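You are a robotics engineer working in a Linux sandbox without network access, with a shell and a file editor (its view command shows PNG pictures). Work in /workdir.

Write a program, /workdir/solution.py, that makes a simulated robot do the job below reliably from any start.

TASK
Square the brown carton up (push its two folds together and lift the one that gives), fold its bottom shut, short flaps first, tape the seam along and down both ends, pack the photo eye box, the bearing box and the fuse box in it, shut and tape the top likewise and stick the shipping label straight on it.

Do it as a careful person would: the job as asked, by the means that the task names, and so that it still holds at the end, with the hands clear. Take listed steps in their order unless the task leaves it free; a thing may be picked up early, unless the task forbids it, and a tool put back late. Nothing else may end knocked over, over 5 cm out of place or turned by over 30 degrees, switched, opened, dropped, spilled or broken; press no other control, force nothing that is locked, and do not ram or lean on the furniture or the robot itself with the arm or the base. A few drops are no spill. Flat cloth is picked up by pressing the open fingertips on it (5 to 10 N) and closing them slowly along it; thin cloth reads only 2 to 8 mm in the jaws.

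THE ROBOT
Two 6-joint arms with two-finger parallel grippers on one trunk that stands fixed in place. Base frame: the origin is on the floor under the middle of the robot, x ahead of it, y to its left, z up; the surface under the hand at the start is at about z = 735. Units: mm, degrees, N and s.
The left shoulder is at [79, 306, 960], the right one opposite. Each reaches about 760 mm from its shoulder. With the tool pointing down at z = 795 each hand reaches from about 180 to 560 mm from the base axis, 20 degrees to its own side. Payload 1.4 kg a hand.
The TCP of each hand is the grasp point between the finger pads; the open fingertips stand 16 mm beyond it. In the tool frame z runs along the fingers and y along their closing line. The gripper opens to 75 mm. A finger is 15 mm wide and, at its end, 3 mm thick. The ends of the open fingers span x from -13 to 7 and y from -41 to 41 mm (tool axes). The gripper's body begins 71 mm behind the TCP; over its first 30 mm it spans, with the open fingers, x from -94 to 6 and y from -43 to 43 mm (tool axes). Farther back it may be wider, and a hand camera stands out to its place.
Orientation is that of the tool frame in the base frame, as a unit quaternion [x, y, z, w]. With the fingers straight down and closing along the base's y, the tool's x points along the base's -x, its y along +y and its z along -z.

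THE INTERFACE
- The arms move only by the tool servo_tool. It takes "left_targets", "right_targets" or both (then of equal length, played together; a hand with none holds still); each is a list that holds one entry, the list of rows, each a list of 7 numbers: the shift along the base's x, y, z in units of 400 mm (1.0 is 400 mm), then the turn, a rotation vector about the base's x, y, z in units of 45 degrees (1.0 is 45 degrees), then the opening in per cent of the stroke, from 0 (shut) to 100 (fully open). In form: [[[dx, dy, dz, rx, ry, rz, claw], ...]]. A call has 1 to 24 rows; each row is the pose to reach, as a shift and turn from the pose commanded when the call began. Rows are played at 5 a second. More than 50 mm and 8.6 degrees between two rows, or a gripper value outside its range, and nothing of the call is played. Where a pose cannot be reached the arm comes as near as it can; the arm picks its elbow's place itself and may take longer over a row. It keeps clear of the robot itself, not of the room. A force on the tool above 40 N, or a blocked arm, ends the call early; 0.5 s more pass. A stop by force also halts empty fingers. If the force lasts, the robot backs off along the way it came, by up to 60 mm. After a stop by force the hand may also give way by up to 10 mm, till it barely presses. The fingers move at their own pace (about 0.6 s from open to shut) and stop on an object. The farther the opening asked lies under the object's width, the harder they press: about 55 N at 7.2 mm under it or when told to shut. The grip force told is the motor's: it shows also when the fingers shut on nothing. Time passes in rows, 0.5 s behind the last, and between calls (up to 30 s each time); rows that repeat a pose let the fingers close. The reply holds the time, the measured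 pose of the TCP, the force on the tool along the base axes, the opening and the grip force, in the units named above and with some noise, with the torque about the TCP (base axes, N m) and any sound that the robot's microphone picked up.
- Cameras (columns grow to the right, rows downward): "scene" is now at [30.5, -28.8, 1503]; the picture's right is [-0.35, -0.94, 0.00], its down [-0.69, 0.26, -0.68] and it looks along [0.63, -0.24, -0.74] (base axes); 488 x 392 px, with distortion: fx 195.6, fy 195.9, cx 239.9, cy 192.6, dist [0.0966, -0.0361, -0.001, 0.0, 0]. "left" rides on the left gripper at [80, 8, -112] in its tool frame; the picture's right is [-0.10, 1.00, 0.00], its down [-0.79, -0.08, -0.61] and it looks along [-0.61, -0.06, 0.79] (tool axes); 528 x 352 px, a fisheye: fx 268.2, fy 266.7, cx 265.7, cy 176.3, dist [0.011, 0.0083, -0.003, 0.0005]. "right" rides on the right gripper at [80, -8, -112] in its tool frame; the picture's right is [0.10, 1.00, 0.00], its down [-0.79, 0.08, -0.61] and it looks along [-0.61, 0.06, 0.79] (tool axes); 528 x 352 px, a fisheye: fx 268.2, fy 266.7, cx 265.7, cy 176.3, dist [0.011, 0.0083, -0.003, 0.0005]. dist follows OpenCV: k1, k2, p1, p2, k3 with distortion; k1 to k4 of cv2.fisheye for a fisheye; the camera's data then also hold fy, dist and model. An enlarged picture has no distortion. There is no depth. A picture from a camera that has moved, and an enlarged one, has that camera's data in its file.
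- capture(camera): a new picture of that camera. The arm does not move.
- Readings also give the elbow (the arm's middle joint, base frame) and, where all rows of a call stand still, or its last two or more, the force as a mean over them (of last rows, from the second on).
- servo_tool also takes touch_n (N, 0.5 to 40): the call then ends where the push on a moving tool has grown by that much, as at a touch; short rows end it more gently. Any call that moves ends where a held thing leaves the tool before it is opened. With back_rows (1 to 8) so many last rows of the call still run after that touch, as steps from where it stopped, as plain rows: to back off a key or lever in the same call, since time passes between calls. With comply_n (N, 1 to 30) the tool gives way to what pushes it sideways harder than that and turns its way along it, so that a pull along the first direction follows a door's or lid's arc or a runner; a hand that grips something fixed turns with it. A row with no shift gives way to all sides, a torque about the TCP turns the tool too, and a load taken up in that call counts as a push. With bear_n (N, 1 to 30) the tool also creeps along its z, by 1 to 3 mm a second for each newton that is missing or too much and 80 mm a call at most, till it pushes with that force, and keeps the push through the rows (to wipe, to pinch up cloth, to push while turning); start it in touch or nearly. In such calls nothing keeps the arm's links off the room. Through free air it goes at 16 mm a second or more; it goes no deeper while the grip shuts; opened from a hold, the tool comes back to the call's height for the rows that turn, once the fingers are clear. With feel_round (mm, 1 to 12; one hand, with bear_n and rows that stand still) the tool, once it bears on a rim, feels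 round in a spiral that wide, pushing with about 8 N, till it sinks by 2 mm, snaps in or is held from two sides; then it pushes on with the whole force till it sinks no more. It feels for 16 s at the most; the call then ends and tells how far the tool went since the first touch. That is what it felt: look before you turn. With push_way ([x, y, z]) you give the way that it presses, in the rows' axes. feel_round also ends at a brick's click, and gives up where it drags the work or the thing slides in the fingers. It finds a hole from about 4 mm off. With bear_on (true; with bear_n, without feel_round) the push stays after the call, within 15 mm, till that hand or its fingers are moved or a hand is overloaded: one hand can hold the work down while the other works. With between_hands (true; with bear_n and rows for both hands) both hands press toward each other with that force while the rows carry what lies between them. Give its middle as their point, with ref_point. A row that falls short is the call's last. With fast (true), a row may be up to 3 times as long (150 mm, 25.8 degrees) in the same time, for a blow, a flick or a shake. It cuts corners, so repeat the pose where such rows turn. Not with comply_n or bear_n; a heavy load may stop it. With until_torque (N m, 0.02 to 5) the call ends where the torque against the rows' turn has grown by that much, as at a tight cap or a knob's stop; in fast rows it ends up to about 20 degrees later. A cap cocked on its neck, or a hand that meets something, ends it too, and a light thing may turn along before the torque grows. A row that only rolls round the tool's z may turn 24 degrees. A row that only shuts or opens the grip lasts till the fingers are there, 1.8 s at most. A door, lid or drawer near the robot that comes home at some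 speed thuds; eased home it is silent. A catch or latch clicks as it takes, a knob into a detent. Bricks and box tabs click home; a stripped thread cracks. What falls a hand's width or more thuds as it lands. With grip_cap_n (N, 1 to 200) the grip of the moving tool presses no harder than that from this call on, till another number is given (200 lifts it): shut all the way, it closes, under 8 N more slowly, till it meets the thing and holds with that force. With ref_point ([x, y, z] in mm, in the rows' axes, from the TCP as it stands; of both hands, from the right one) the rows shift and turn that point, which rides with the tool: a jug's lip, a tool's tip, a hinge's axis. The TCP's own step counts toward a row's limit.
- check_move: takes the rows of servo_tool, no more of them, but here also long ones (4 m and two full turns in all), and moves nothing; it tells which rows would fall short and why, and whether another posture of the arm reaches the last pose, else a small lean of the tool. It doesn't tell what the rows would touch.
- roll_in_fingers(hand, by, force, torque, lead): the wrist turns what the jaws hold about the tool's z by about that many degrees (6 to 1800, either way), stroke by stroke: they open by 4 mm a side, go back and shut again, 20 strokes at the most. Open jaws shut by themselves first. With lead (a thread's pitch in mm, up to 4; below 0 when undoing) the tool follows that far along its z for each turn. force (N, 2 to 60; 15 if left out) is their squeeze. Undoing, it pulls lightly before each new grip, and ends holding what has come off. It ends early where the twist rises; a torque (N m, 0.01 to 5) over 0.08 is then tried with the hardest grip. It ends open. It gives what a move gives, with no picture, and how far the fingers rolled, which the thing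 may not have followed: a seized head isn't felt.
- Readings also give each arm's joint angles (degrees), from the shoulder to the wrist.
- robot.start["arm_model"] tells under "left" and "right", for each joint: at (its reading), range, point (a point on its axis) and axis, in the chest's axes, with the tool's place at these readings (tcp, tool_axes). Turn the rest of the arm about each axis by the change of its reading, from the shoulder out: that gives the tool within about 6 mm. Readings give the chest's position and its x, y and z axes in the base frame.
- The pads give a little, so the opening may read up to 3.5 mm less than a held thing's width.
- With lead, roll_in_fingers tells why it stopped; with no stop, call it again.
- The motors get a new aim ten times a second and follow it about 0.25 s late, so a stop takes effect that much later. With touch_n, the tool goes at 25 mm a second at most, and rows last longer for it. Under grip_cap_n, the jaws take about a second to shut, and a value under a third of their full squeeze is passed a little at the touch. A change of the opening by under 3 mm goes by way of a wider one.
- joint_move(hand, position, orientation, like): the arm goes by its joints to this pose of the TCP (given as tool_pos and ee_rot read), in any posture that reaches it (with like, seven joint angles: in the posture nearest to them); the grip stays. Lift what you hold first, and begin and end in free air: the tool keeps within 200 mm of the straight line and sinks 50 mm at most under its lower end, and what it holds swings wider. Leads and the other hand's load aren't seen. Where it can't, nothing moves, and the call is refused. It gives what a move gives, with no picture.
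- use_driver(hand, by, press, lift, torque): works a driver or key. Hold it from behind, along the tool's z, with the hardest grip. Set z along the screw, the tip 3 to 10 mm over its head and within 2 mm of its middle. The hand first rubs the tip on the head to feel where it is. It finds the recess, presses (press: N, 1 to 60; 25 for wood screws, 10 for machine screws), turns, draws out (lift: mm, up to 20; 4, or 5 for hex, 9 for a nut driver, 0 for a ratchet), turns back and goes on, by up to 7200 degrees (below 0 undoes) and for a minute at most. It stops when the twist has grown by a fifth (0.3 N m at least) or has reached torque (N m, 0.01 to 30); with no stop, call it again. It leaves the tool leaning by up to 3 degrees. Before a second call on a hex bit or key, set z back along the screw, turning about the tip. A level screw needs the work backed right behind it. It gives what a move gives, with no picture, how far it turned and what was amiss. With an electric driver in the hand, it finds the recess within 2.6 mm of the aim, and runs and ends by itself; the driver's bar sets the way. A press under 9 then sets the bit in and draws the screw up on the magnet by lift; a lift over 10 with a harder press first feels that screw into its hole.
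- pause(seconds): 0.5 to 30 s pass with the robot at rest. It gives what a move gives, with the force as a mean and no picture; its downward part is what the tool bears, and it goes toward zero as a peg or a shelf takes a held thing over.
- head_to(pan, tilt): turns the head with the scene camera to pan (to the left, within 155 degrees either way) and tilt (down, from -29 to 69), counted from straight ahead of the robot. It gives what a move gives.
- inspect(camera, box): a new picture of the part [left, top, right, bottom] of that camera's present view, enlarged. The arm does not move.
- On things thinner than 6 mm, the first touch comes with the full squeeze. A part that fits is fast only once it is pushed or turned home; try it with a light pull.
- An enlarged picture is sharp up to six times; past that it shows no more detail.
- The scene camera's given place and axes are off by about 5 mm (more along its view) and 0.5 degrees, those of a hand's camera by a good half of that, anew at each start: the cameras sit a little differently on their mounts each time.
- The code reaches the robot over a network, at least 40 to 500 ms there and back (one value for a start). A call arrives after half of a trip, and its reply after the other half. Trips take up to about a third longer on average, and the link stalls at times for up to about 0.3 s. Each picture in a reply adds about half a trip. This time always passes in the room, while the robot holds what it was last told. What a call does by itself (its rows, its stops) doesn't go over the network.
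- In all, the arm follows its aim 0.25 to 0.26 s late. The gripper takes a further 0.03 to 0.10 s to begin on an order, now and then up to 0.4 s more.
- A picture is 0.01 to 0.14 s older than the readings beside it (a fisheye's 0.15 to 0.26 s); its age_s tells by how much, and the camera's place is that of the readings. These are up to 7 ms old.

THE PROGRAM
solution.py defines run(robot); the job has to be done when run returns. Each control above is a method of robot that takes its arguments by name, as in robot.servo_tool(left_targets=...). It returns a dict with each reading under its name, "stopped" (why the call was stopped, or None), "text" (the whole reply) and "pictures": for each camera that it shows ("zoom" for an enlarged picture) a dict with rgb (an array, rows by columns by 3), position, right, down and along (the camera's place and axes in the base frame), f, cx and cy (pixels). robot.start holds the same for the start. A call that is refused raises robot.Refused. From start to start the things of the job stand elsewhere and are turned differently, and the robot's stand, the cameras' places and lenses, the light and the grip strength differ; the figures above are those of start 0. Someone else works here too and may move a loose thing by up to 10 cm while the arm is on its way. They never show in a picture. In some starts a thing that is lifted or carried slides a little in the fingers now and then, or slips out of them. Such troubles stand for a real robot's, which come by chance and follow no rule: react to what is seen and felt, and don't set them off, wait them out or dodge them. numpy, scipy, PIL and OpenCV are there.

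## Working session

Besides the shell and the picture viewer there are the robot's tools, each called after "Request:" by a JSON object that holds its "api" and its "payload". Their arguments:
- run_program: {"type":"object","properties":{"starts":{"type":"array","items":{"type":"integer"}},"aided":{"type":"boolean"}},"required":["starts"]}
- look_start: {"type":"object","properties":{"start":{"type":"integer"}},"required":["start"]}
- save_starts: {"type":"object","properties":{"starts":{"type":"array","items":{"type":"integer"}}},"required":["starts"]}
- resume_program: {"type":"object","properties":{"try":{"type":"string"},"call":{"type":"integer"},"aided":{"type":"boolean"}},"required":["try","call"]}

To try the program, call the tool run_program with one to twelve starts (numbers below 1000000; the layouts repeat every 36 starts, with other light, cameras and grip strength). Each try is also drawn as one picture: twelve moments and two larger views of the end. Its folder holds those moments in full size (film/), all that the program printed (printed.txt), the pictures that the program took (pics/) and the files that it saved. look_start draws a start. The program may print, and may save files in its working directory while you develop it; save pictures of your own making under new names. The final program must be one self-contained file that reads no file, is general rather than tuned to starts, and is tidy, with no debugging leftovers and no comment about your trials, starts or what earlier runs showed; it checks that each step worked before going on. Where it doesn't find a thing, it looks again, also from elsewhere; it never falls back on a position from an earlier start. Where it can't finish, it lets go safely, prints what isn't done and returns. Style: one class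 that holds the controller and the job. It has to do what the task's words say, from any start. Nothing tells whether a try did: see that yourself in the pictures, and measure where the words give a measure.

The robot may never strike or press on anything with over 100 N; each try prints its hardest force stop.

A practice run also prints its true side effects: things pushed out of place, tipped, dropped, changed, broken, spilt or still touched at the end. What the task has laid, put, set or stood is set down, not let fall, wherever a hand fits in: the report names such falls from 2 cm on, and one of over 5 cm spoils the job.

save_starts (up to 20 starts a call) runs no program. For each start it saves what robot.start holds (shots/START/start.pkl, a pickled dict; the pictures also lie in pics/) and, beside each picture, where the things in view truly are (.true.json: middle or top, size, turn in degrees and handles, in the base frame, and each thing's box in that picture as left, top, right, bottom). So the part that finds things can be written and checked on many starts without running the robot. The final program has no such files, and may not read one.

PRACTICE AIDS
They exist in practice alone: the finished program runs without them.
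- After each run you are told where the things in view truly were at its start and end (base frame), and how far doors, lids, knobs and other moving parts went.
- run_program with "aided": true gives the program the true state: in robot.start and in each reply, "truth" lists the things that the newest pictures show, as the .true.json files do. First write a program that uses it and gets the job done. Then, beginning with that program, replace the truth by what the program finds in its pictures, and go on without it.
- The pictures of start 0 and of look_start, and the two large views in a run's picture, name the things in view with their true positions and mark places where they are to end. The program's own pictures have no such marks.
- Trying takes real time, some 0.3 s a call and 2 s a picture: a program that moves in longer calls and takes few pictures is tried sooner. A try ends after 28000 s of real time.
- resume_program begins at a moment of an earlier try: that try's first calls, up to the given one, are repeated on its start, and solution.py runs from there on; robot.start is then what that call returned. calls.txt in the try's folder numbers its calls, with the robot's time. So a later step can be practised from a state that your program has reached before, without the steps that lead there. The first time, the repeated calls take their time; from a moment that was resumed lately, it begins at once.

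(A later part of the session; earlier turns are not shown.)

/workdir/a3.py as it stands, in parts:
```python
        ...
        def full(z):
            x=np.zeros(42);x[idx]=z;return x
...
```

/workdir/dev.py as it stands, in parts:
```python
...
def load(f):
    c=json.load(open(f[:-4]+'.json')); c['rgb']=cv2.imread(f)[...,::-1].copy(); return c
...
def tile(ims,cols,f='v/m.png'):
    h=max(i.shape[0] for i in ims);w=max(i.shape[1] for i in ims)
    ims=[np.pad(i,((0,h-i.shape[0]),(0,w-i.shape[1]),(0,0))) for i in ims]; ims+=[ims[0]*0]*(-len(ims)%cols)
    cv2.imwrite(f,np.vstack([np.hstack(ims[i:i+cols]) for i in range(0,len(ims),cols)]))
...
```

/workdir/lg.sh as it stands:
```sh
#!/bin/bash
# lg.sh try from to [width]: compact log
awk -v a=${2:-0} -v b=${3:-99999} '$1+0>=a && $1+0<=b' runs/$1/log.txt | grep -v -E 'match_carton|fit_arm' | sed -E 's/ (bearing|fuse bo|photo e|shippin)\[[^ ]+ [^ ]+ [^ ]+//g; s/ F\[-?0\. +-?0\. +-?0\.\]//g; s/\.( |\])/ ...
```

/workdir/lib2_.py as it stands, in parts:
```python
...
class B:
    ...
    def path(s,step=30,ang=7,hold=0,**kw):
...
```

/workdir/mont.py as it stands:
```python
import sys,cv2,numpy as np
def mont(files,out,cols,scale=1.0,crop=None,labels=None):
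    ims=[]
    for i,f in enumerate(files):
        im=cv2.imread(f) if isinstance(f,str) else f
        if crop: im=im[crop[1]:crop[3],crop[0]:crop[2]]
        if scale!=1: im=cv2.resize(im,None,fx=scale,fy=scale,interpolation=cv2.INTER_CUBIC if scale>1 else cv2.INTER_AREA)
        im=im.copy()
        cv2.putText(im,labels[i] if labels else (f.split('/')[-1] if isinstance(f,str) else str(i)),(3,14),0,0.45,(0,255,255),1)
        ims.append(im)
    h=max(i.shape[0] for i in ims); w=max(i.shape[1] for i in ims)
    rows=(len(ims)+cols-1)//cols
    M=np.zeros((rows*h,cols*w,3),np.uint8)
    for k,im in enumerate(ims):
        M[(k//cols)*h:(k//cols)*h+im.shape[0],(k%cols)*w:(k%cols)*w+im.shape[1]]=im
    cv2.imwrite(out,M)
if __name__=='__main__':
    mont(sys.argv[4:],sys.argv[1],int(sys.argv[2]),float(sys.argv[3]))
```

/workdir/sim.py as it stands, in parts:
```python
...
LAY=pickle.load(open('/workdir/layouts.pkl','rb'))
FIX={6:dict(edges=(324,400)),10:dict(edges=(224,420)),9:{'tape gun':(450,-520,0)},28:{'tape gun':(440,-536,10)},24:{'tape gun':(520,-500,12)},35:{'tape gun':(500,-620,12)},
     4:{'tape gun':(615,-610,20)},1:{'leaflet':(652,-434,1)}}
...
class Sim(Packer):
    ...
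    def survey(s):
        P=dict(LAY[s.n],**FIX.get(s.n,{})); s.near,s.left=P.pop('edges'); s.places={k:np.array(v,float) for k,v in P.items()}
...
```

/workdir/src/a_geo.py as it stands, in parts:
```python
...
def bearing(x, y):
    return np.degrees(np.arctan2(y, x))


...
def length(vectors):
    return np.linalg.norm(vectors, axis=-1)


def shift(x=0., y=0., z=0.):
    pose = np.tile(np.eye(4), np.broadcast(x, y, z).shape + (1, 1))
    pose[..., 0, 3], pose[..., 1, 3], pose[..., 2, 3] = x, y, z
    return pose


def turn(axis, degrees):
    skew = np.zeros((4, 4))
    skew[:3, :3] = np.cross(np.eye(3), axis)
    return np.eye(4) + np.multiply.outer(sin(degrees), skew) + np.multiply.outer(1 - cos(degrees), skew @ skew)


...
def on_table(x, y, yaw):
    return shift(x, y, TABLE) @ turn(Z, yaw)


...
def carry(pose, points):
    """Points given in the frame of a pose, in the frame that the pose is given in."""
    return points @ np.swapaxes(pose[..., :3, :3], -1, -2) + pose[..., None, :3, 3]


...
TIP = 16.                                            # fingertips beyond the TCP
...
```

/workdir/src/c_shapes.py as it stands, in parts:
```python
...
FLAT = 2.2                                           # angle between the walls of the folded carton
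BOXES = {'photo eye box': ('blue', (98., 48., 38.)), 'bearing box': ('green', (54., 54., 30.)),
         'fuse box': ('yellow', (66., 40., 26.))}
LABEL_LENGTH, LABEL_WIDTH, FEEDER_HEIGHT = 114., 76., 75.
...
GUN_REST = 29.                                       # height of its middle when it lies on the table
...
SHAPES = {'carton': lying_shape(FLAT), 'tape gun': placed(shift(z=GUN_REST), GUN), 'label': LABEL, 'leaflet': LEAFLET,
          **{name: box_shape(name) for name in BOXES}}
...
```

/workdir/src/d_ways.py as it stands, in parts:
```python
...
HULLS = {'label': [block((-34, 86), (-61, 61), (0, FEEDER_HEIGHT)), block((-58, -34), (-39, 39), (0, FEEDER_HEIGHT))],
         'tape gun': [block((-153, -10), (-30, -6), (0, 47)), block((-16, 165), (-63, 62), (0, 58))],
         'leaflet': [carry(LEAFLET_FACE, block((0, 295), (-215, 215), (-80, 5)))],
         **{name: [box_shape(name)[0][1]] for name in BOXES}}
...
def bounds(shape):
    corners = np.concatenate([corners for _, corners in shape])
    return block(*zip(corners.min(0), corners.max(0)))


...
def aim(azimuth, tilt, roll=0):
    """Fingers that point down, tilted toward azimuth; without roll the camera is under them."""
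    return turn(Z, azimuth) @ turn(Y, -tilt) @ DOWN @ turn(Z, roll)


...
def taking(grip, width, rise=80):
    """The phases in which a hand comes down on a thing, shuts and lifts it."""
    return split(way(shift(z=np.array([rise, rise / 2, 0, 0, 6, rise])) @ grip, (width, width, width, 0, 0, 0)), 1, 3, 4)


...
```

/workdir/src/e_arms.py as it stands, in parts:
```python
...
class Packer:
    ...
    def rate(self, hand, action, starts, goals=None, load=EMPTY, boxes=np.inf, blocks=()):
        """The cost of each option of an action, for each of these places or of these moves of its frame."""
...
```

```bash
cd /workdir && cat > t3.py <<'EOF'
from sim import *
ims=[]
for n in range(36):
    P=dict(LAY[n],**FIX.get(n,{})); near,left=P.pop('edges')
    im=np.full((230,330,3),255,np.uint8)
    f=lambda p: np.round(np.c_[(500-p[:,1])/4.2,(1000-p[:,0])/4.2]).astype(np.int32)
    cv2.polylines(im,[f(np.array([[near,left],[near+750,left],[near+750,left-1200],[near,left-1200]]))],True,(150,150,150))
    for k,v in P.items():
        col={'photo eye box':(255,0,0),'bearing box':(0,160,0),'fuse box':(0,200,230),'tape gun':(0,0,255),'carton':(60,110,160)}.get(k,(0,0,0))
        for c in HULLS.get(k,[bounds(SHAPES['carton'])]):
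            cv2.polylines(im,[cv2.convexHull(f(carry(on_table(*v),c)))],True,col)
    for b in ((60,300),(60,-300),(430,-130)): cv2.circle(im,tuple(f(np.array([b]))[0].tolist()),3,(0,0,0),-1)
    cv2.putText(im,str(n),(2,14),0,.5,(0,0,0)); ims.append(im)
tile(ims,6)
EOF
python t3.py
```

```text
(no output)
```

View /workdir/v/m.png

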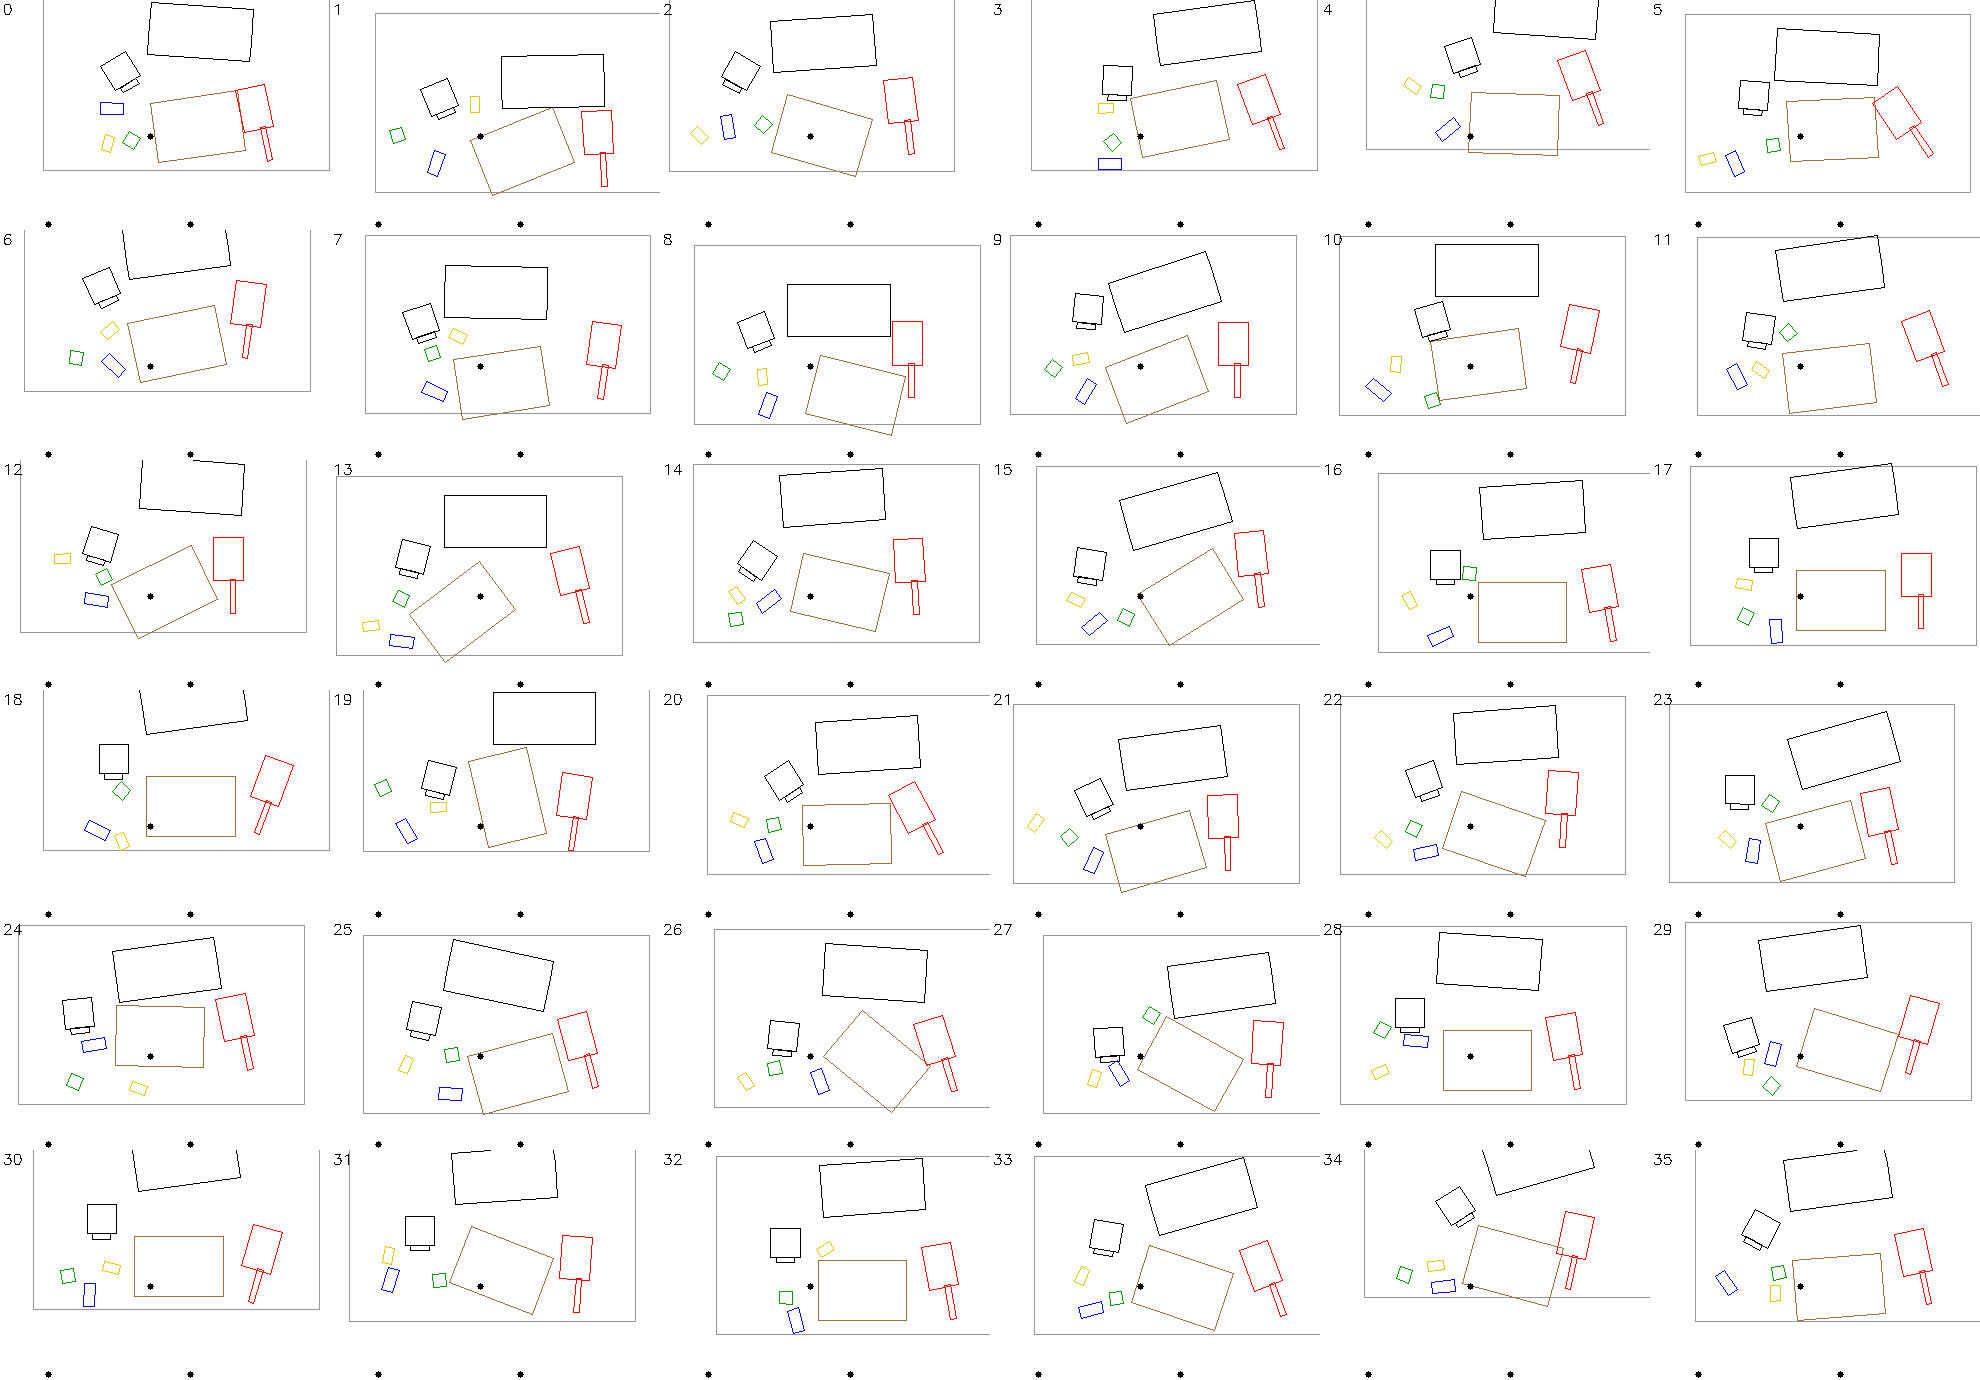

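```bash
cd /workdir && ls runs/039_start30 runs/039_start30/film | head -50; ./lg.sh 039_start30 0 99999 150 | awk '/==== 13/,/==== 14/' | grep -E 'roll|heard' | cut -c1-110;  ./lg.sh 039_start30 0 99999 150 | awk '/==== 5/,/==== 6/' | grep -E 'roll|heard' | cut -c1-110
```

```text
runs/039_start30:
calls.txt
film
film.png
log.txt
pics
printed.txt
solution.py
state_0.pkl
state_13.pkl
state_139.pkl
state_149.pkl
state_160.pkl
state_216.pkl
state_235.pkl
state_244.pkl
state_258.pkl
state_273.pkl
state_288.pkl
state_308.pkl
state_370.pkl
state_73.pkl

runs/039_start30/film:
00_0s.png
01_36s.png
02_73s.png
03_111s.png
04_165s.png
05_249s.png
06_364s.png
07_515s.png
08_709s.png
09_830s.png
10_970s.png
11_1088s.png
 190 523 49 heard rip
 191 523 49 roll: roller [125 0 167] e[1 1 5] turn [1 -0 -0] Bw=92 bbf=90 brown c[457, -98, 861]y171t90 fbf=90
 192 528 49 heard rip, rip
 193 528 49 roll: roller [65 -0 194] e[8 -6 -4] turn [-1 -1 -0] Bw=92 bbf=90 brown c[457, -98, 861]y171t90 fbf
 196 541 49 heard rip, rip, rip, rip
 198 544 49 roll: roller [-133 0 181] e[2 5 9] turn [1 -1 1] Bw=93 bbf=90 brown c[458, -96, 861]y171t90 fbf=90
 199 548 49 heard rip, rip
 200 548 49 roll: roller [-125 0 123] e[9 -3 9] turn [0 -2 -1] Bw=92 bbf=90 brown c[463, -98, 861]y174t90 fbf=
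 202 550 49 roll: roller [-125 0 123] e[9 -4 6] turn [-0 -1 -1] Bw=92 bbf=90 brown c[463, -98, 861]y174t90 fbf
 204 552 49 roll: roller [-125 0 123] e[9 -4 2] turn [-0 -2 -1] Bw=92 bbf=90 brown c[463, -98, 861]y174t90 fbf
 205 554 49 heard snap
 206 554 49 roll: roller [-125 0 123] e[7 -3 1] turn [-0 -2 -1] Bw=92 bbf=90 brown c[463, -98, 861]y174t90 fbf
```

```bash
cd /workdir && grep -E '====|roll:|heard' runs/039_start30/log.txt | awk '$1>285' | cut -c1-110; ls runs/039_start30/pics | awk -F_ '$1>=400' | grep png | tr '\n' ' '; python3 mont.py v/m.png 2 1 runs/039_start30/film/11_1088s.png runs/039_start30/film/10_970s.png
```

```text
 288  777   63 ==== 11 fold the short flaps of the top
 308  831   66 ==== 12 fold the long flaps and tape the seam of the top
 346  942   70 heard rip, rip
 347  942   70 roll: roller [125.  -0.  95.] e[2. 4. 2.] turn [ 1. -1.  0.] Bw=93 bbf=90 bearing[434, -208, 75
 348  948   70 heard rip, rip
 349  948   70 roll: roller [ 65.   0. 123.] e[ 1. -5. -9.] turn [-2.  0. -0.] Bw=93 bbf=90 bearing[434, -208,
 352  961   70 heard rip, rip, rip, rip
 354  964   70 roll: roller [-133.    0.  109.] e[2. 1. 4.] turn [ 0. -1.  0.] bbf=90 bearing[434, -208, 756]y
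 355  968   70 heard rip, rip
 356  968   70 roll: roller [-125.    0.   51.] e[ 1. -1.  1.] turn [-0. -0. -0.] Bw=93 bbf=90 bearing[434, -2
 358  970   70 roll: roller [-125.    0.   51.] e[ 1. -2.  2.] turn [-0. -0. -0.] Bw=93 bbf=90 bearing[434, -2
 359  972   70 heard snap
 360  972   70 roll: roller [-125.    0.   51.] e[1. 0. 0.] turn [ 0. -1.  0.] Bw=93 bbf=90 bearing[434, -208,
 370  998   70 ==== 13 stick the label on
    pickle.dump((k, state), open(f'state_{C.n}.pkl', 'wb')); LOG(f'==== {k} {name}'); step()
401_zoom.png 406_zoom.png 408_zoom.png 411_zoom.png 413_zoom.png 423_zoom.png 424_zoom.png 425_zoom.png 448_zoom.png 449_scene.png 
```

View /workdir/v/m.png

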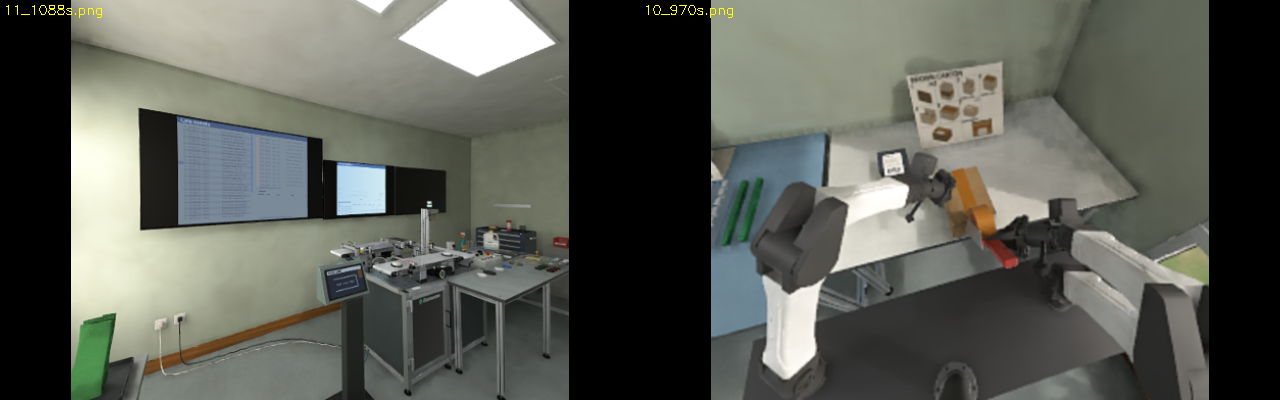

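```bash
cd /workdir && python3 mont.py v/m.png 3 1.3 runs/039_start30/pics/423_zoom.png runs/039_start30/pics/448_zoom.png $(ls runs/039_start25/pics/*zoom.png | sort -t/ -k4 -n | tail -1) $(ls runs/039_start28/pics/*zoom.png | sort -t/ -k4 -n | tail -1) $(ls runs/039_start22/pics/*zoom.png | sort -t/ -k4 -n | tail -1) $(ls runs/040_start25/pics/*zoom.png | sort -t/ -k4 -n | tail -1); for s in 25 28 22; do echo $s; grep -E '====|roll:|heard' runs/039_start$s/log.txt | awk '/==== 12/,0' | cut -c1-75 | head -16; done
```

```text
25
 305  722   58 ==== 12 fold the long flaps and tape the seam of the top
 350  838   64 heard rip, snap, rip
 351  838   64 roll: roller [125.   0.  95.] e[4. 3. 1.] turn [ 1. -1.  0.]
 352  844   64 heard rip, rip
 353  844   64 roll: roller [ 65.   0. 123.] e[ 8. -3. -4.] turn [-1. -1.  
 356  856   64 heard rip, rip, rip, rip
 358  858   64 roll: roller [-133.    0.  109.] e[-0.  3.  3.] turn [ 0. -0
 359  862   64 heard rip, snap, rip
 360  862   64 roll: roller [-125.    0.   51.] e[-3. -1.  0.] turn [ 0.  1
 362  863   64 roll: roller [-125.    0.   51.] e[-2. -1.  0.] turn [0. 0. 
 363  865   64 heard snap
 364  865   64 roll: roller [-125.    0.   51.] e[-3. -0.  1.] turn [ 0.  0
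 375  892   64 ==== 12 fold the long flaps and tape the seam of the top
 382  908   66 ==== 12 fold the long flaps and tape the seam of the top
28
 288  644   49 ==== 12 fold the long flaps and tape the seam of the top
 357  816   59 heard rip, snap, rip, snap, rip
 358  816   59 roll: roller [125.  -0.  95.] e[3. 5. 8.] turn [ 1. -1.  1.]
 359  820   59 heard rip, rip
 360  820   59 roll: roller [ 65.   0. 123.] e[ 1. -3. -5.] turn [-1.  0.  
 363  833   59 heard rip, rip, rip, rip
 365  835   59 roll: roller [-133.    0.  109.] e[-6.  5.  1.] turn [1. 1. 
 366  839   59 heard rip, snap, rip
 367  839   59 roll: roller [-125.    0.   51.] e[-5.  7.  2.] turn [ 2.  1
 369  840   59 roll: roller [-125.    0.   51.] e[-5.  6. -1.] turn [ 2.  1
 370  841   59 heard snap
 371  841   59 roll: roller [-125.    0.   51.] e[-6.  4. -2.] turn [ 1.  1
 382  869   59 ==== 12 fold the long flaps and tape the seam of the top
 389  884   60 ==== 12 fold the long flaps and tape the seam of the top
22
 257  614   50 ==== 12 fold the long flaps and tape the seam of the top
 294  718   55 heard rip, rip
 295  718   55 roll: roller [125.   0.  95.] e[-1.  9. 12.] turn [ 1. -1.  
 297  723   55 roll: roller [ 65.   0. 123.] e[ 59. -30. -16.] turn [ -7. -
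 300  736   55 heard snap
 302  738   55 roll: roller [-133.   -0.  109.] e[ 1. -2.  1.] turn [-0. -0
 304  741   55 roll: roller [-125.   -0.   51.] e[ 42. -14.  31.] turn [ -3
 306  743   55 roll: roller [-125.   -0.   51.] e[22. -7. 15.] turn [-1. -5
 308  744   55 roll: roller [-125.    0.   51.] e[23. -7. 11.] turn [-1. -5
 310  746   55 roll: roller [-125.   -0.   51.] e[25. -7. 12.] turn [-1. -5
 312  747   55 roll: roller [-125.   -0.   51.] e[27. -7. 10.] turn [-1. -5
 314  748   55 roll: roller [-125.   -0.   51.] e[42. -8. 16.] turn [-1. -9
 316  750   55 roll: roller [-125.    0.   57.] e[43. -7. 14.] turn [-1. -8
 327  776   55 ==== 12 fold the long flaps and tape the seam of the top
 334  790   57 ==== 12 fold the long flaps and tape the seam of the top
```

View /workdir/v/m.png

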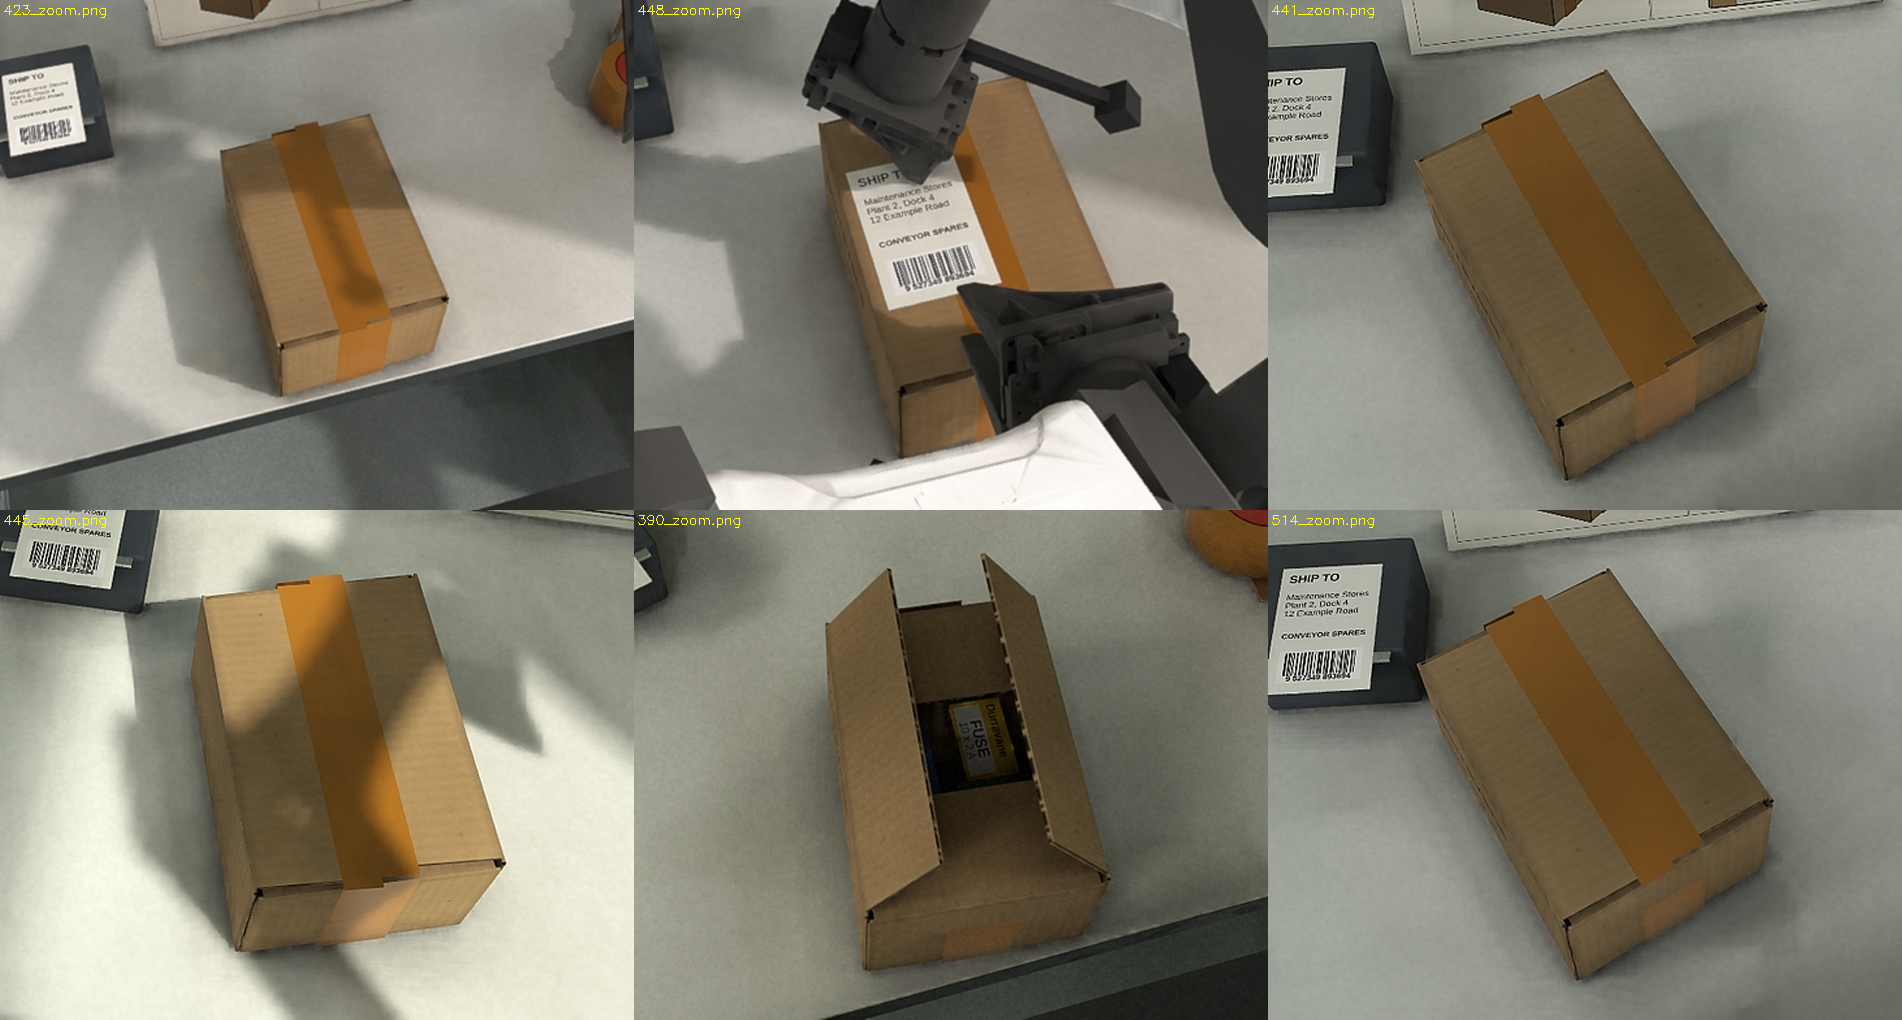

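```bash
cd /workdir && grep -h -E 'REACH|STOP|REFUSED' runs/040_*/log.txt runs/039_*/log.txt | grep -v 'left the tool' | cut -c1-330 | head -40; python - <<'EOF'
import json
t=json.load(open('/workdir/shots/28/pics/000_scene.true.json')) if __import__('os').path.exists('/workdir/shots/28/pics/000_scene.true.json') else None
print([x for x in (t if isinstance(t,list) else t.get('things',t)) if 'gun' in str(x)][:1] if t else __import__('os').listdir('/workdir/shots/28'))
EOF
```

```text
  82  157   11 STOP servo_tool stopped in row 14 (left hand): the arm was blocked (hand on something outside); the commanded pose is now the measured one
  99  204   17 STOP servo_tool stopped in row 14 (left hand): the arm was blocked (hand on something outside); the commanded pose is now the measured one
 116  252   23 STOP servo_tool stopped in row 14 (left hand): the arm was blocked (hand on something outside); the commanded pose is now the measured one
 277  816   73 REACH 1223.9]
  98  219   20 REACH .0]
 100  220   20 REFUSED joint_move it found no way there; nothing moved
 109  249   21 REACH .0]
 200  505   34 STOP servo_tool stopped in row 3 (left hand): the arm was blocked (hand on something outside); the commanded pose is now the measured one
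 292  798   49 STOP servo_tool stopped in row 24 (left hand): the arm was blocked (hand on something outside); the commanded pose is now the measured one
  98  218   25 STOP servo_tool stopped in row 15 (left hand): the arm was blocked (hand on something outside); the commanded pose is now the measured one
 115  262   29 STOP servo_tool stopped in row 15 (left hand): the arm was blocked; the commanded pose is now the measured one
 169  441   57 STOP servo_tool stopped in row 15 (left hand): the arm was blocked; the commanded pose is now the measured one
  92  170   16 REACH h: 0.0
 191  449   38 STOP servo_tool stopped in row 24 (right hand): the arm was blocked; the commanded pose is now the measured one
 210  506   41 STOP servo_tool stopped in row 13 (right hand): the force on the tool passed its limit at 40 N (the readings are from after the stop); the commanded pose is now the measured one
 226  546   44 STOP servo_tool stopped in row 12 (right hand): the force on the tool passed its limit at 40 N (the readings are from after the stop); the commanded pose is now the measured one
 242  588   47 STOP servo_tool stopped in row 15 (right hand): the force on the tool passed its limit at 40 N (the readings are from after the stop); the commanded pose is now the measured one
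 256  645   90 REACH right hand out of reach, approached as far as the arm can: row 17 (row 17: the arm would meet the other arm; short by 4.0 mm and 1.0 degrees)
 385 1063   94 REACH : [3.6, 1.7, 6.6]
 388 1066   94 REACH t_force: [0.4, -0.1, 1.0]
 391 1070   94 REACH t_force: [-0.3, 0.1, 1.2]
[]
```

```bash
cd /workdir && grep -h -A8 'REACH' runs/040_*/log.txt runs/039_*/log.txt | grep -i 'reach,' | cut -c1-400; ls shots/28 shots/28/pics; python - <<'EOF'
import json,glob
f=glob.glob('/workdir/shots/28/**/*scene*.true.json',recursive=True)[0]
t=json.load(open(f)); print(type(t)); 
for x in (t if isinstance(t,list) else list(t.values())[0]):
    if 'gun' in str(x) or 'label' in str(x): print(x)
EOF
```

```text
right hand out of reach, approached as far as the arm can: row 3 (row 3: the arm would meet the other arm; short by 14.0 mm and 0.0 degrees)
right hand out of reach, approached as far as the arm can: row 3 (row 3: the arm would meet the robot's body; short by 3.0 mm and 0.0 degrees)
right hand out of reach, approached as far as the arm can: row 5 (row 5: the arm would meet the robot's body; short by 4.0 mm and 1.0 degrees)
 256  645   90 REACH right hand out of reach, approached as far as the arm can: row 17 (row 17: the arm would meet the other arm; short by 4.0 mm and 1.0 degrees)
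shots/28:
pics
start.pkl

shots/28/pics:
000_left.json
000_left.png
000_left.true.json
000_right.json
000_right.png
000_right.true.json
000_scene.json
000_scene.png
000_scene.true.json
<class 'dict'>Traceback (most recent call last):
  File "<stdin>", line 4, in <module>
TypeError: 'float' object is not iterable
```

```bash
cd /workdir && python - <<'EOF'
import json,glob
t=json.load(open('/workdir/shots/28/pics/000_scene.true.json')); print(list(t))
for k,v in t.items():
    if isinstance(v,list):
        for x in v:
            if 'gun' in str(x) or 'label' in str(x): print(x)
EOF
grep -h -A8 'REACH' runs/039_*/log.txt runs/038_*/log.txt | grep -v '^ *[0-9]* *[0-9]* *[0-9]* [a-z]' | cut -c1-200 | head -20; for f in runs/040_start27 ; do ./lg.sh 040_start27 180 215 150; done
```

```text
['time_s', 'things']
{'name': 'shipping label', 'centre': [586.0, 125.0, 810.0], 'size': [76.0, 114.0, 0.0], 'yaw': -90.0, 'tilt': 0, 'foot_top_z': [809.0, 811.0], 'box': [204, 142, 228, 167]}
{'name': 'label feeder', 'centre': [612.0, 125.0, 772.0], 'size': [120.0, 118.0, 75.0], 'yaw': -90.0, 'tilt': 0, 'foot_top_z': [735.0, 810.0], 'box': [200, 137, 234, 171]}
 385 1063   94 REACH : [3.6, 1.7, 6.6]
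right_moment: [-0.07, 0.05, -0.01]
right_gripper_width: 0.0
right_gripper_force: 32.1
right_joint angles: [18.5, 40.0, 0.0, 78.2, 49.9, 77.0, -39.5]
right_elbow: [240.0, -239.8, 1161.9]
left joints allow a turn about the tool's z of: [80.0, 0.0]
chest position: [-0.1, -0.2, 960.2]
chest axes: [[1.0, 0.0, 0.0001], [0.0, 1.0, 0.0], [-0.0001, 0.0, 1.0]]
--
 388 1066   94 REACH t_force: [0.4, -0.1, 1.0]
right_moment: [-0.01, 0.0, -0.04]
right_gripper_width: 0.0
right_gripper_force: 31.2
right_joint angles: [18.4, 39.9, 0.0, 78.2, 49.9, 76.9, -39.5]
right_elbow: [240.0, -239.8, 1161.9]
left joints allow a turn about the tool's z of: [80.0, 0.0]
chest position: [-0.0, -0.2, 960.2]
chest axes: [[1.0, 0.0, 0.0], [0.0, 1.0, 0.0], [0.0, 0.0, 1.0]]
--
 180 416 34 l [406 -132 859] e[2 -2 13] w24 | r [488 -322 859] e[6 -2 8] w23
 182 426 34 l [397 -100 963] e[0 -2 -2] w74 | r [497 -355 963] e[-1 -0 0] w75
 185 432 34 measure: 0 [454.5 -230.9 -74.3] Bw=92 brown c[380, -260, 861]y-75t90 lbf=91 lw=88 rbf=92 rw=88
 185 432 34 ==== 5 fold the long flaps and tape the seam of the bottom
 186 432 35 measure: 0 [454.4 -230.9 -74.4] Bw=92 brown c[380, -260, 861]y-75t90 lbf=91 lw=88 rbf=92 rw=88
 188 437 35 refind: tape gun [409.5 -646.9 -2.1] true ([411.0, -658.0, 764.0], -3.0, 0)
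 190 442 37 refind: bearing box [596.1 -164 59 ] true ([600.0, -176.0, 750.0], -123.0, 0)
 191 449 38 STOP servo_tool stopped in row 24 (right hand): the arm was blocked; the commanded pose is now the measured one
 193 451 38 let_go RuntimeError: stopped in row 24 (right hand): the arm was blocked; the commanded pose is now the measured one
 194 453 38 l [370 282 1045] e[-0 -0 -0] w74
 195 454 38 r [638 -228 1268] e[0 -0 0] w12
 199 462 38 refind: bearing box [596.1 -164 59 ] true ([600.0, -176.0, 750.0], -123.0, 0)
 202 478 38 r [588 -126 815] e[-2 -3 -1] w0
 202 478 38 draw_box: bearing box [588.2 -126.4 59 ]
 202 478 38 shift_box: bearing box [588.2 -126.4 59 ]
 205 486 39 measure: 0 [463.5 -229.1 -75.4] Bw=92 brown c[388, -256, 861]y-76t90 btf=2 fbf=2 lbf=91 lw=88 rbf=92 rw=88
 206 486 40 refind: bearing box [588.2 -126.4 59 ] true ([598.0, -167.0, 750.0], -126.0, 0)
 209 503 41 r [599 -131 815] e[2 2 11] w0
 209 503 41 draw_box: bearing box [599.2 -131.1 59 ]
 209 503 41 shift_box: bearing box [599.2 -131.1 59 ]
 210 506 41 STOP servo_tool stopped in row 13 (right hand): the force on the tool passed its limit at 40 N
 212 508 41 let_go RuntimeError: stopped in row 13 (right hand): the force on the tool passed its limit at 40 N
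 213 510 41 l [371 284 1046] e[-1 -0 1] w74
 214 511 41 r [601 -74 1055] e[-1 -0 -1] w12
```

```bash
cd /workdir && ./lg.sh 040_start27 85 180 190 | grep -v -E '^ *(right|left|chest)'
```

```text
 85 146 11 l [403 170 757] e[-1 1 -1] F[0 0 -2] w48
 86 148 11 l [403 170 757] e[-1 -0 -1] w64
 87 149 11 l [403 170 827] e[-2 2 -4] w64
 87 149 11 shift_box: photo eye box [402.9 170.1 69.3]
 89 153 11 measure: 0 [428.6 -263.3 -119 ] Bw=178 brown c[432, -274, 737]y-119t0 lw=2
 89 153 15 slide [428.6 -263.3 -119 ] -> [328.3 -211.4 -91.1]
 92 170 16 REACH h: 0.0
 94 171 16 let_go RuntimeError: a pose was out of reach
 95 173 16 l [316 -141 812] e[-1 1 -4] w12
 96 175 16 r [376 -457 812] e[-1 2 -3] w12
 98 184 16 ==== 2 square the carton up
 99 184 17 measure_corner: 2.2 [349 -222.1 -91.4] Bw=178 brown c[352, -232, 737]y-92t0 lw=2
 99 184 21 slide [349 -222.1 -91.4] -> [331.6 -210.3 -90.9]
 102 202 22 l [235 -127 794] e[1 2 -2] w0 | r [426 -444 794] e[-2 1 -1] w0
 104 207 22 measure: 0 [343.4 -218.9 -90.8] Bw=178 brown c[347, -229, 737]y-91t0 lw=2
 107 221 27 l [345 -89 744] e[-0 -1 3] w0 | r [340 -499 744] e[-1 -0 2] w0
 108 224 27 l [345 -89 736] e[-2 3 3] F[0 0 -2] w0 | r [340 -499 736] e[-0 -1 3] F[0 0 -2] w0
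 109 226 27 l [345 -109 736] e[0 7 2] F[0 0 -1] w0 | r [340 -499 744] e[0 1 -2] w0
 110 228 27 r [340 -475 744] e[2 -8 -2] w0
 111 230 27 r [340 -475 745] e[1 -8 -2] w0
 111 230 27 level: 1.6 left -0.7
 112 232 27 l [345 -111 736] e[-0 9 1] F[-0 -4 -1] w0 | r [340 -477 745] e[1 -8 -1] F[0 4 -0] w0
 113 235 27 l [345 -111 736] e[3 13 -0] F[-0 -19 -1] w0 | r [340 -477 745] e[-6 -4 -1] F[0 19 0] w0
 114 240 27 l [345 -111 736] e[4 14 0] F[-0 -10 -1] w0 | r [340 -454 816] e[-8 -2 -2] F[0 10 -2] w0
 114 240 27 break_open: True span 367.6
 116 246 27 l [345 -111 736] e[-5 -3 -1] F[-0 -3 -1] w0 | r [343 -273 875] e[2 -5 -4] F[0 3 -2] w16
 117 248 27 l [346 1 805] e[-1 -1 0] w0 | r [343 -273 875] e[-4 -3 -5] F[0 2 -4] w16
 118 251 27 r [343 -221 839] e[-6 -17 6] F[0 1 -4] w16
 120 264 27 r [341 -433 941] e[-0 1 0] w16
 123 272 28 measure_corner: 91.0 [386.3 -233.2 -85 ] Bw=89 brown c[389, -243, 737]y-85t0 lw=91 rw=91
 123 272 28 ==== 3 stand it bottom up
 124 272 28 measure: 0 [386.3 -233.2 -85 ] Bw=89 brown c[389, -243, 737]y-85t0 lw=91 rw=91
 127 283 29 l [375 -102 813] e[-1 0 1] w48 | r [398 -364 813] e[1 -1 0] w48
 128 286 29 l [376 -119 813] e[1 4 2] F[1 -7 1] w48 | r [396 -347 813] e[2 -4 -1] F[-1 7 1] w48
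 130 293 29 l [391 -106 870] e[-4 -26 25] F[-0 -7 1] w48 | r [381 -335 870] e[-4 18 16] F[0 7 1] w48
 131 296 29 l [393 -57 931] e[1 -0 -2] w48 | r [379 -384 931] e[-1 0 -1] w48
 138 308 30 measure: 0 [472.1 -267.4 -46.5] brown c[371, -266, 861]y-58t90
 138 308 30 ==== 4 fold the short flaps of the bottom
 144 318 30 measure: 0 [467.5 -265.5 -45.7] brown c[371, -266, 861]y-58t90
 144 318 31 drag [467.5 -265.5 -45.7] -> [398.1 -218.1 -90.2]
 146 325 31 r [451 -358 951] e[14 -7 32] w30
 147 328 31 r [451 -358 951] e[23 -10 32] w0
 147 328 31 let_go RuntimeError: the flap is not in the fingers
 148 329 31 l [108 551 1021] e[0 -0 -1] w60
 149 332 31 r [474 -368 1043] e[-0 -1 0] w12
 151 338 31 ==== 4 fold the short flaps of the bottom
 152 338 31 measure: 0 [468.4 -262.4 -61.1] Bw=107 brown c[386, -269, 861]y-61t90 btf=2 lw=73 rw=73
 152 338 32 drag [468.4 -262.4 -61.1] -> [416.4 -206.4 -88.3]
 155 349 32 r [428 -348 951] e[6 3 12] w30
 156 352 32 r [428 -348 951] e[5 2 13] w3
 157 356 32 r [401 -324 951] e[4 -5 15] w3
 158 357 32 r [401 -324 951] e[7 -4 16] w30
 159 359 32 r [401 -324 1026] e[-0 -4 -1] w30
 166 371 32 measure: 0 [466.6 -255.2 -60.9] brown c[371, -251, 861]y-72t90 rw=76
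 166 371 33 drag [466.6 -255.2 -60.9] -> [411 -211 -88.4]
 169 384 33 r [426 -341 951] e[15 -8 31] w30
 170 388 33 r [426 -341 951] e[11 -6 26] w0
 170 388 33 let_go RuntimeError: the flap is not in the fingers
 171 389 33 l [108 552 1022] e[1 -0 1] w72
 172 391 33 r [437 -346 1037] e[-0 1 -2] w12
 175 402 33 ==== 4 fold the short flaps of the bottom
 176 402 33 measure: 0 [449.4 -226.5 -73.8] Bw=101 brown c[377, -257, 861]y-75t90 fbf=2 lw=79 rw=79
 179 411 34 l [391 -79 946] e[0 1 3] w75 | r [503 -375 946] e[1 -2 -0] w75
 180 416 34 l [406 -132 859] e[2 -2 13] w24 | r [488 -322 859] e[6 -2 8] w23
```

```bash
cd /workdir && cat > t4.py <<'EOF'
from sim import *
for n in range(36):
    s=Sim(n,0); s.survey(); p=s.places['tape gun']; out=''
    s.places.pop('tape gun'); s.places.pop('carton')
    for tilt,x,side in ((27,-45,0),(35,-45,0),(47,-45,0),(47,-90,0),(35,-45,15),(35,-45,25),(35,-45,35),(47,-45,25),(35,-45,-15)):
        g=shift(x,-18,0)@turn(X,-side)@shift(0,0,-2)@aim(0,tilt)@shift(z=TIP)
        c=s.rate('right',[(0,taking(shift(z=GUN_REST)@g,52,100))],p)[0]; out+=f' {min(c,999):4.0f}'
    h=carry(on_table(*p),np.array([[-45,-18,0]]))[0,:2]-(60,-300)
    print(n,p.round(),f'r={length(h):.0f} off={p[2]-bearing(*h):.0f}',out)
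EOF
python t4.py | awk '{print}' | sort -t= -k2 -n | tail -18
```

```text
0 [ 474. -583.   12.] r=486 off=52     0    0    0    0    0    0    0    0    0
7 [ 446. -638.   -8.] r=487 off=38     0    0    0    0    0    0    0    0    0
5 [ 466. -577.   34.] r=494 off=74     0    0    0    0    0    0    0    0  330
10 [ 514. -574.  -12.] r=495 off=23     0    0    0    0    0    0    0    0    0
30 [ 514. -578.  -16.] r=495 off=19     0    0    0    0    0    0    0    0    0
16 [ 390. -686.   10.] r=503 off=65     0    0    0    0    0    0    0    0  157
29 [ 510. -606.  -16.] r=508 off=22     0    0    0    0    0    0    0    0    0
26 [ 425. -672.   17.] r=519 off=68     0    0    0    0    0    0    0    0  276
33 [ 446. -662.   20.] r=527 off=68     1    0    0    0    0    0    0    0  370
35 [ 500. -620.   12.] r=529 off=53     0    0    0    0    0    0    0    0   10
34 [ 570. -554.  -12.] r=531 off=18     0    0    0    0    0    0    0    0    0
32 [ 440. -686.   10.] r=533 off=61     0    0    0    0    0    0    0    0  258
15 [ 535. -603.    6.] r=541 off=43     0    0    0    0    0    0    0    0    1
18 [ 550. -614.  -20.] r=543 off=16     0    0    0    0    0    0    0    0    0
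11 [ 486. -670.   20.] r=560 off=66   166   15    1    0    0    0    0    0  650
6 [ 618. -530.   -8.] r=565 off=17     0    0    0    0    0    0    0    0    0
3 [ 514. -654.   20.] r=569 off=63   213  152    0    0    0    0    0    0  664
4 [ 615. -610.   20.] r=622 off=53   634  426  152    3    1    0    0    0  973
```

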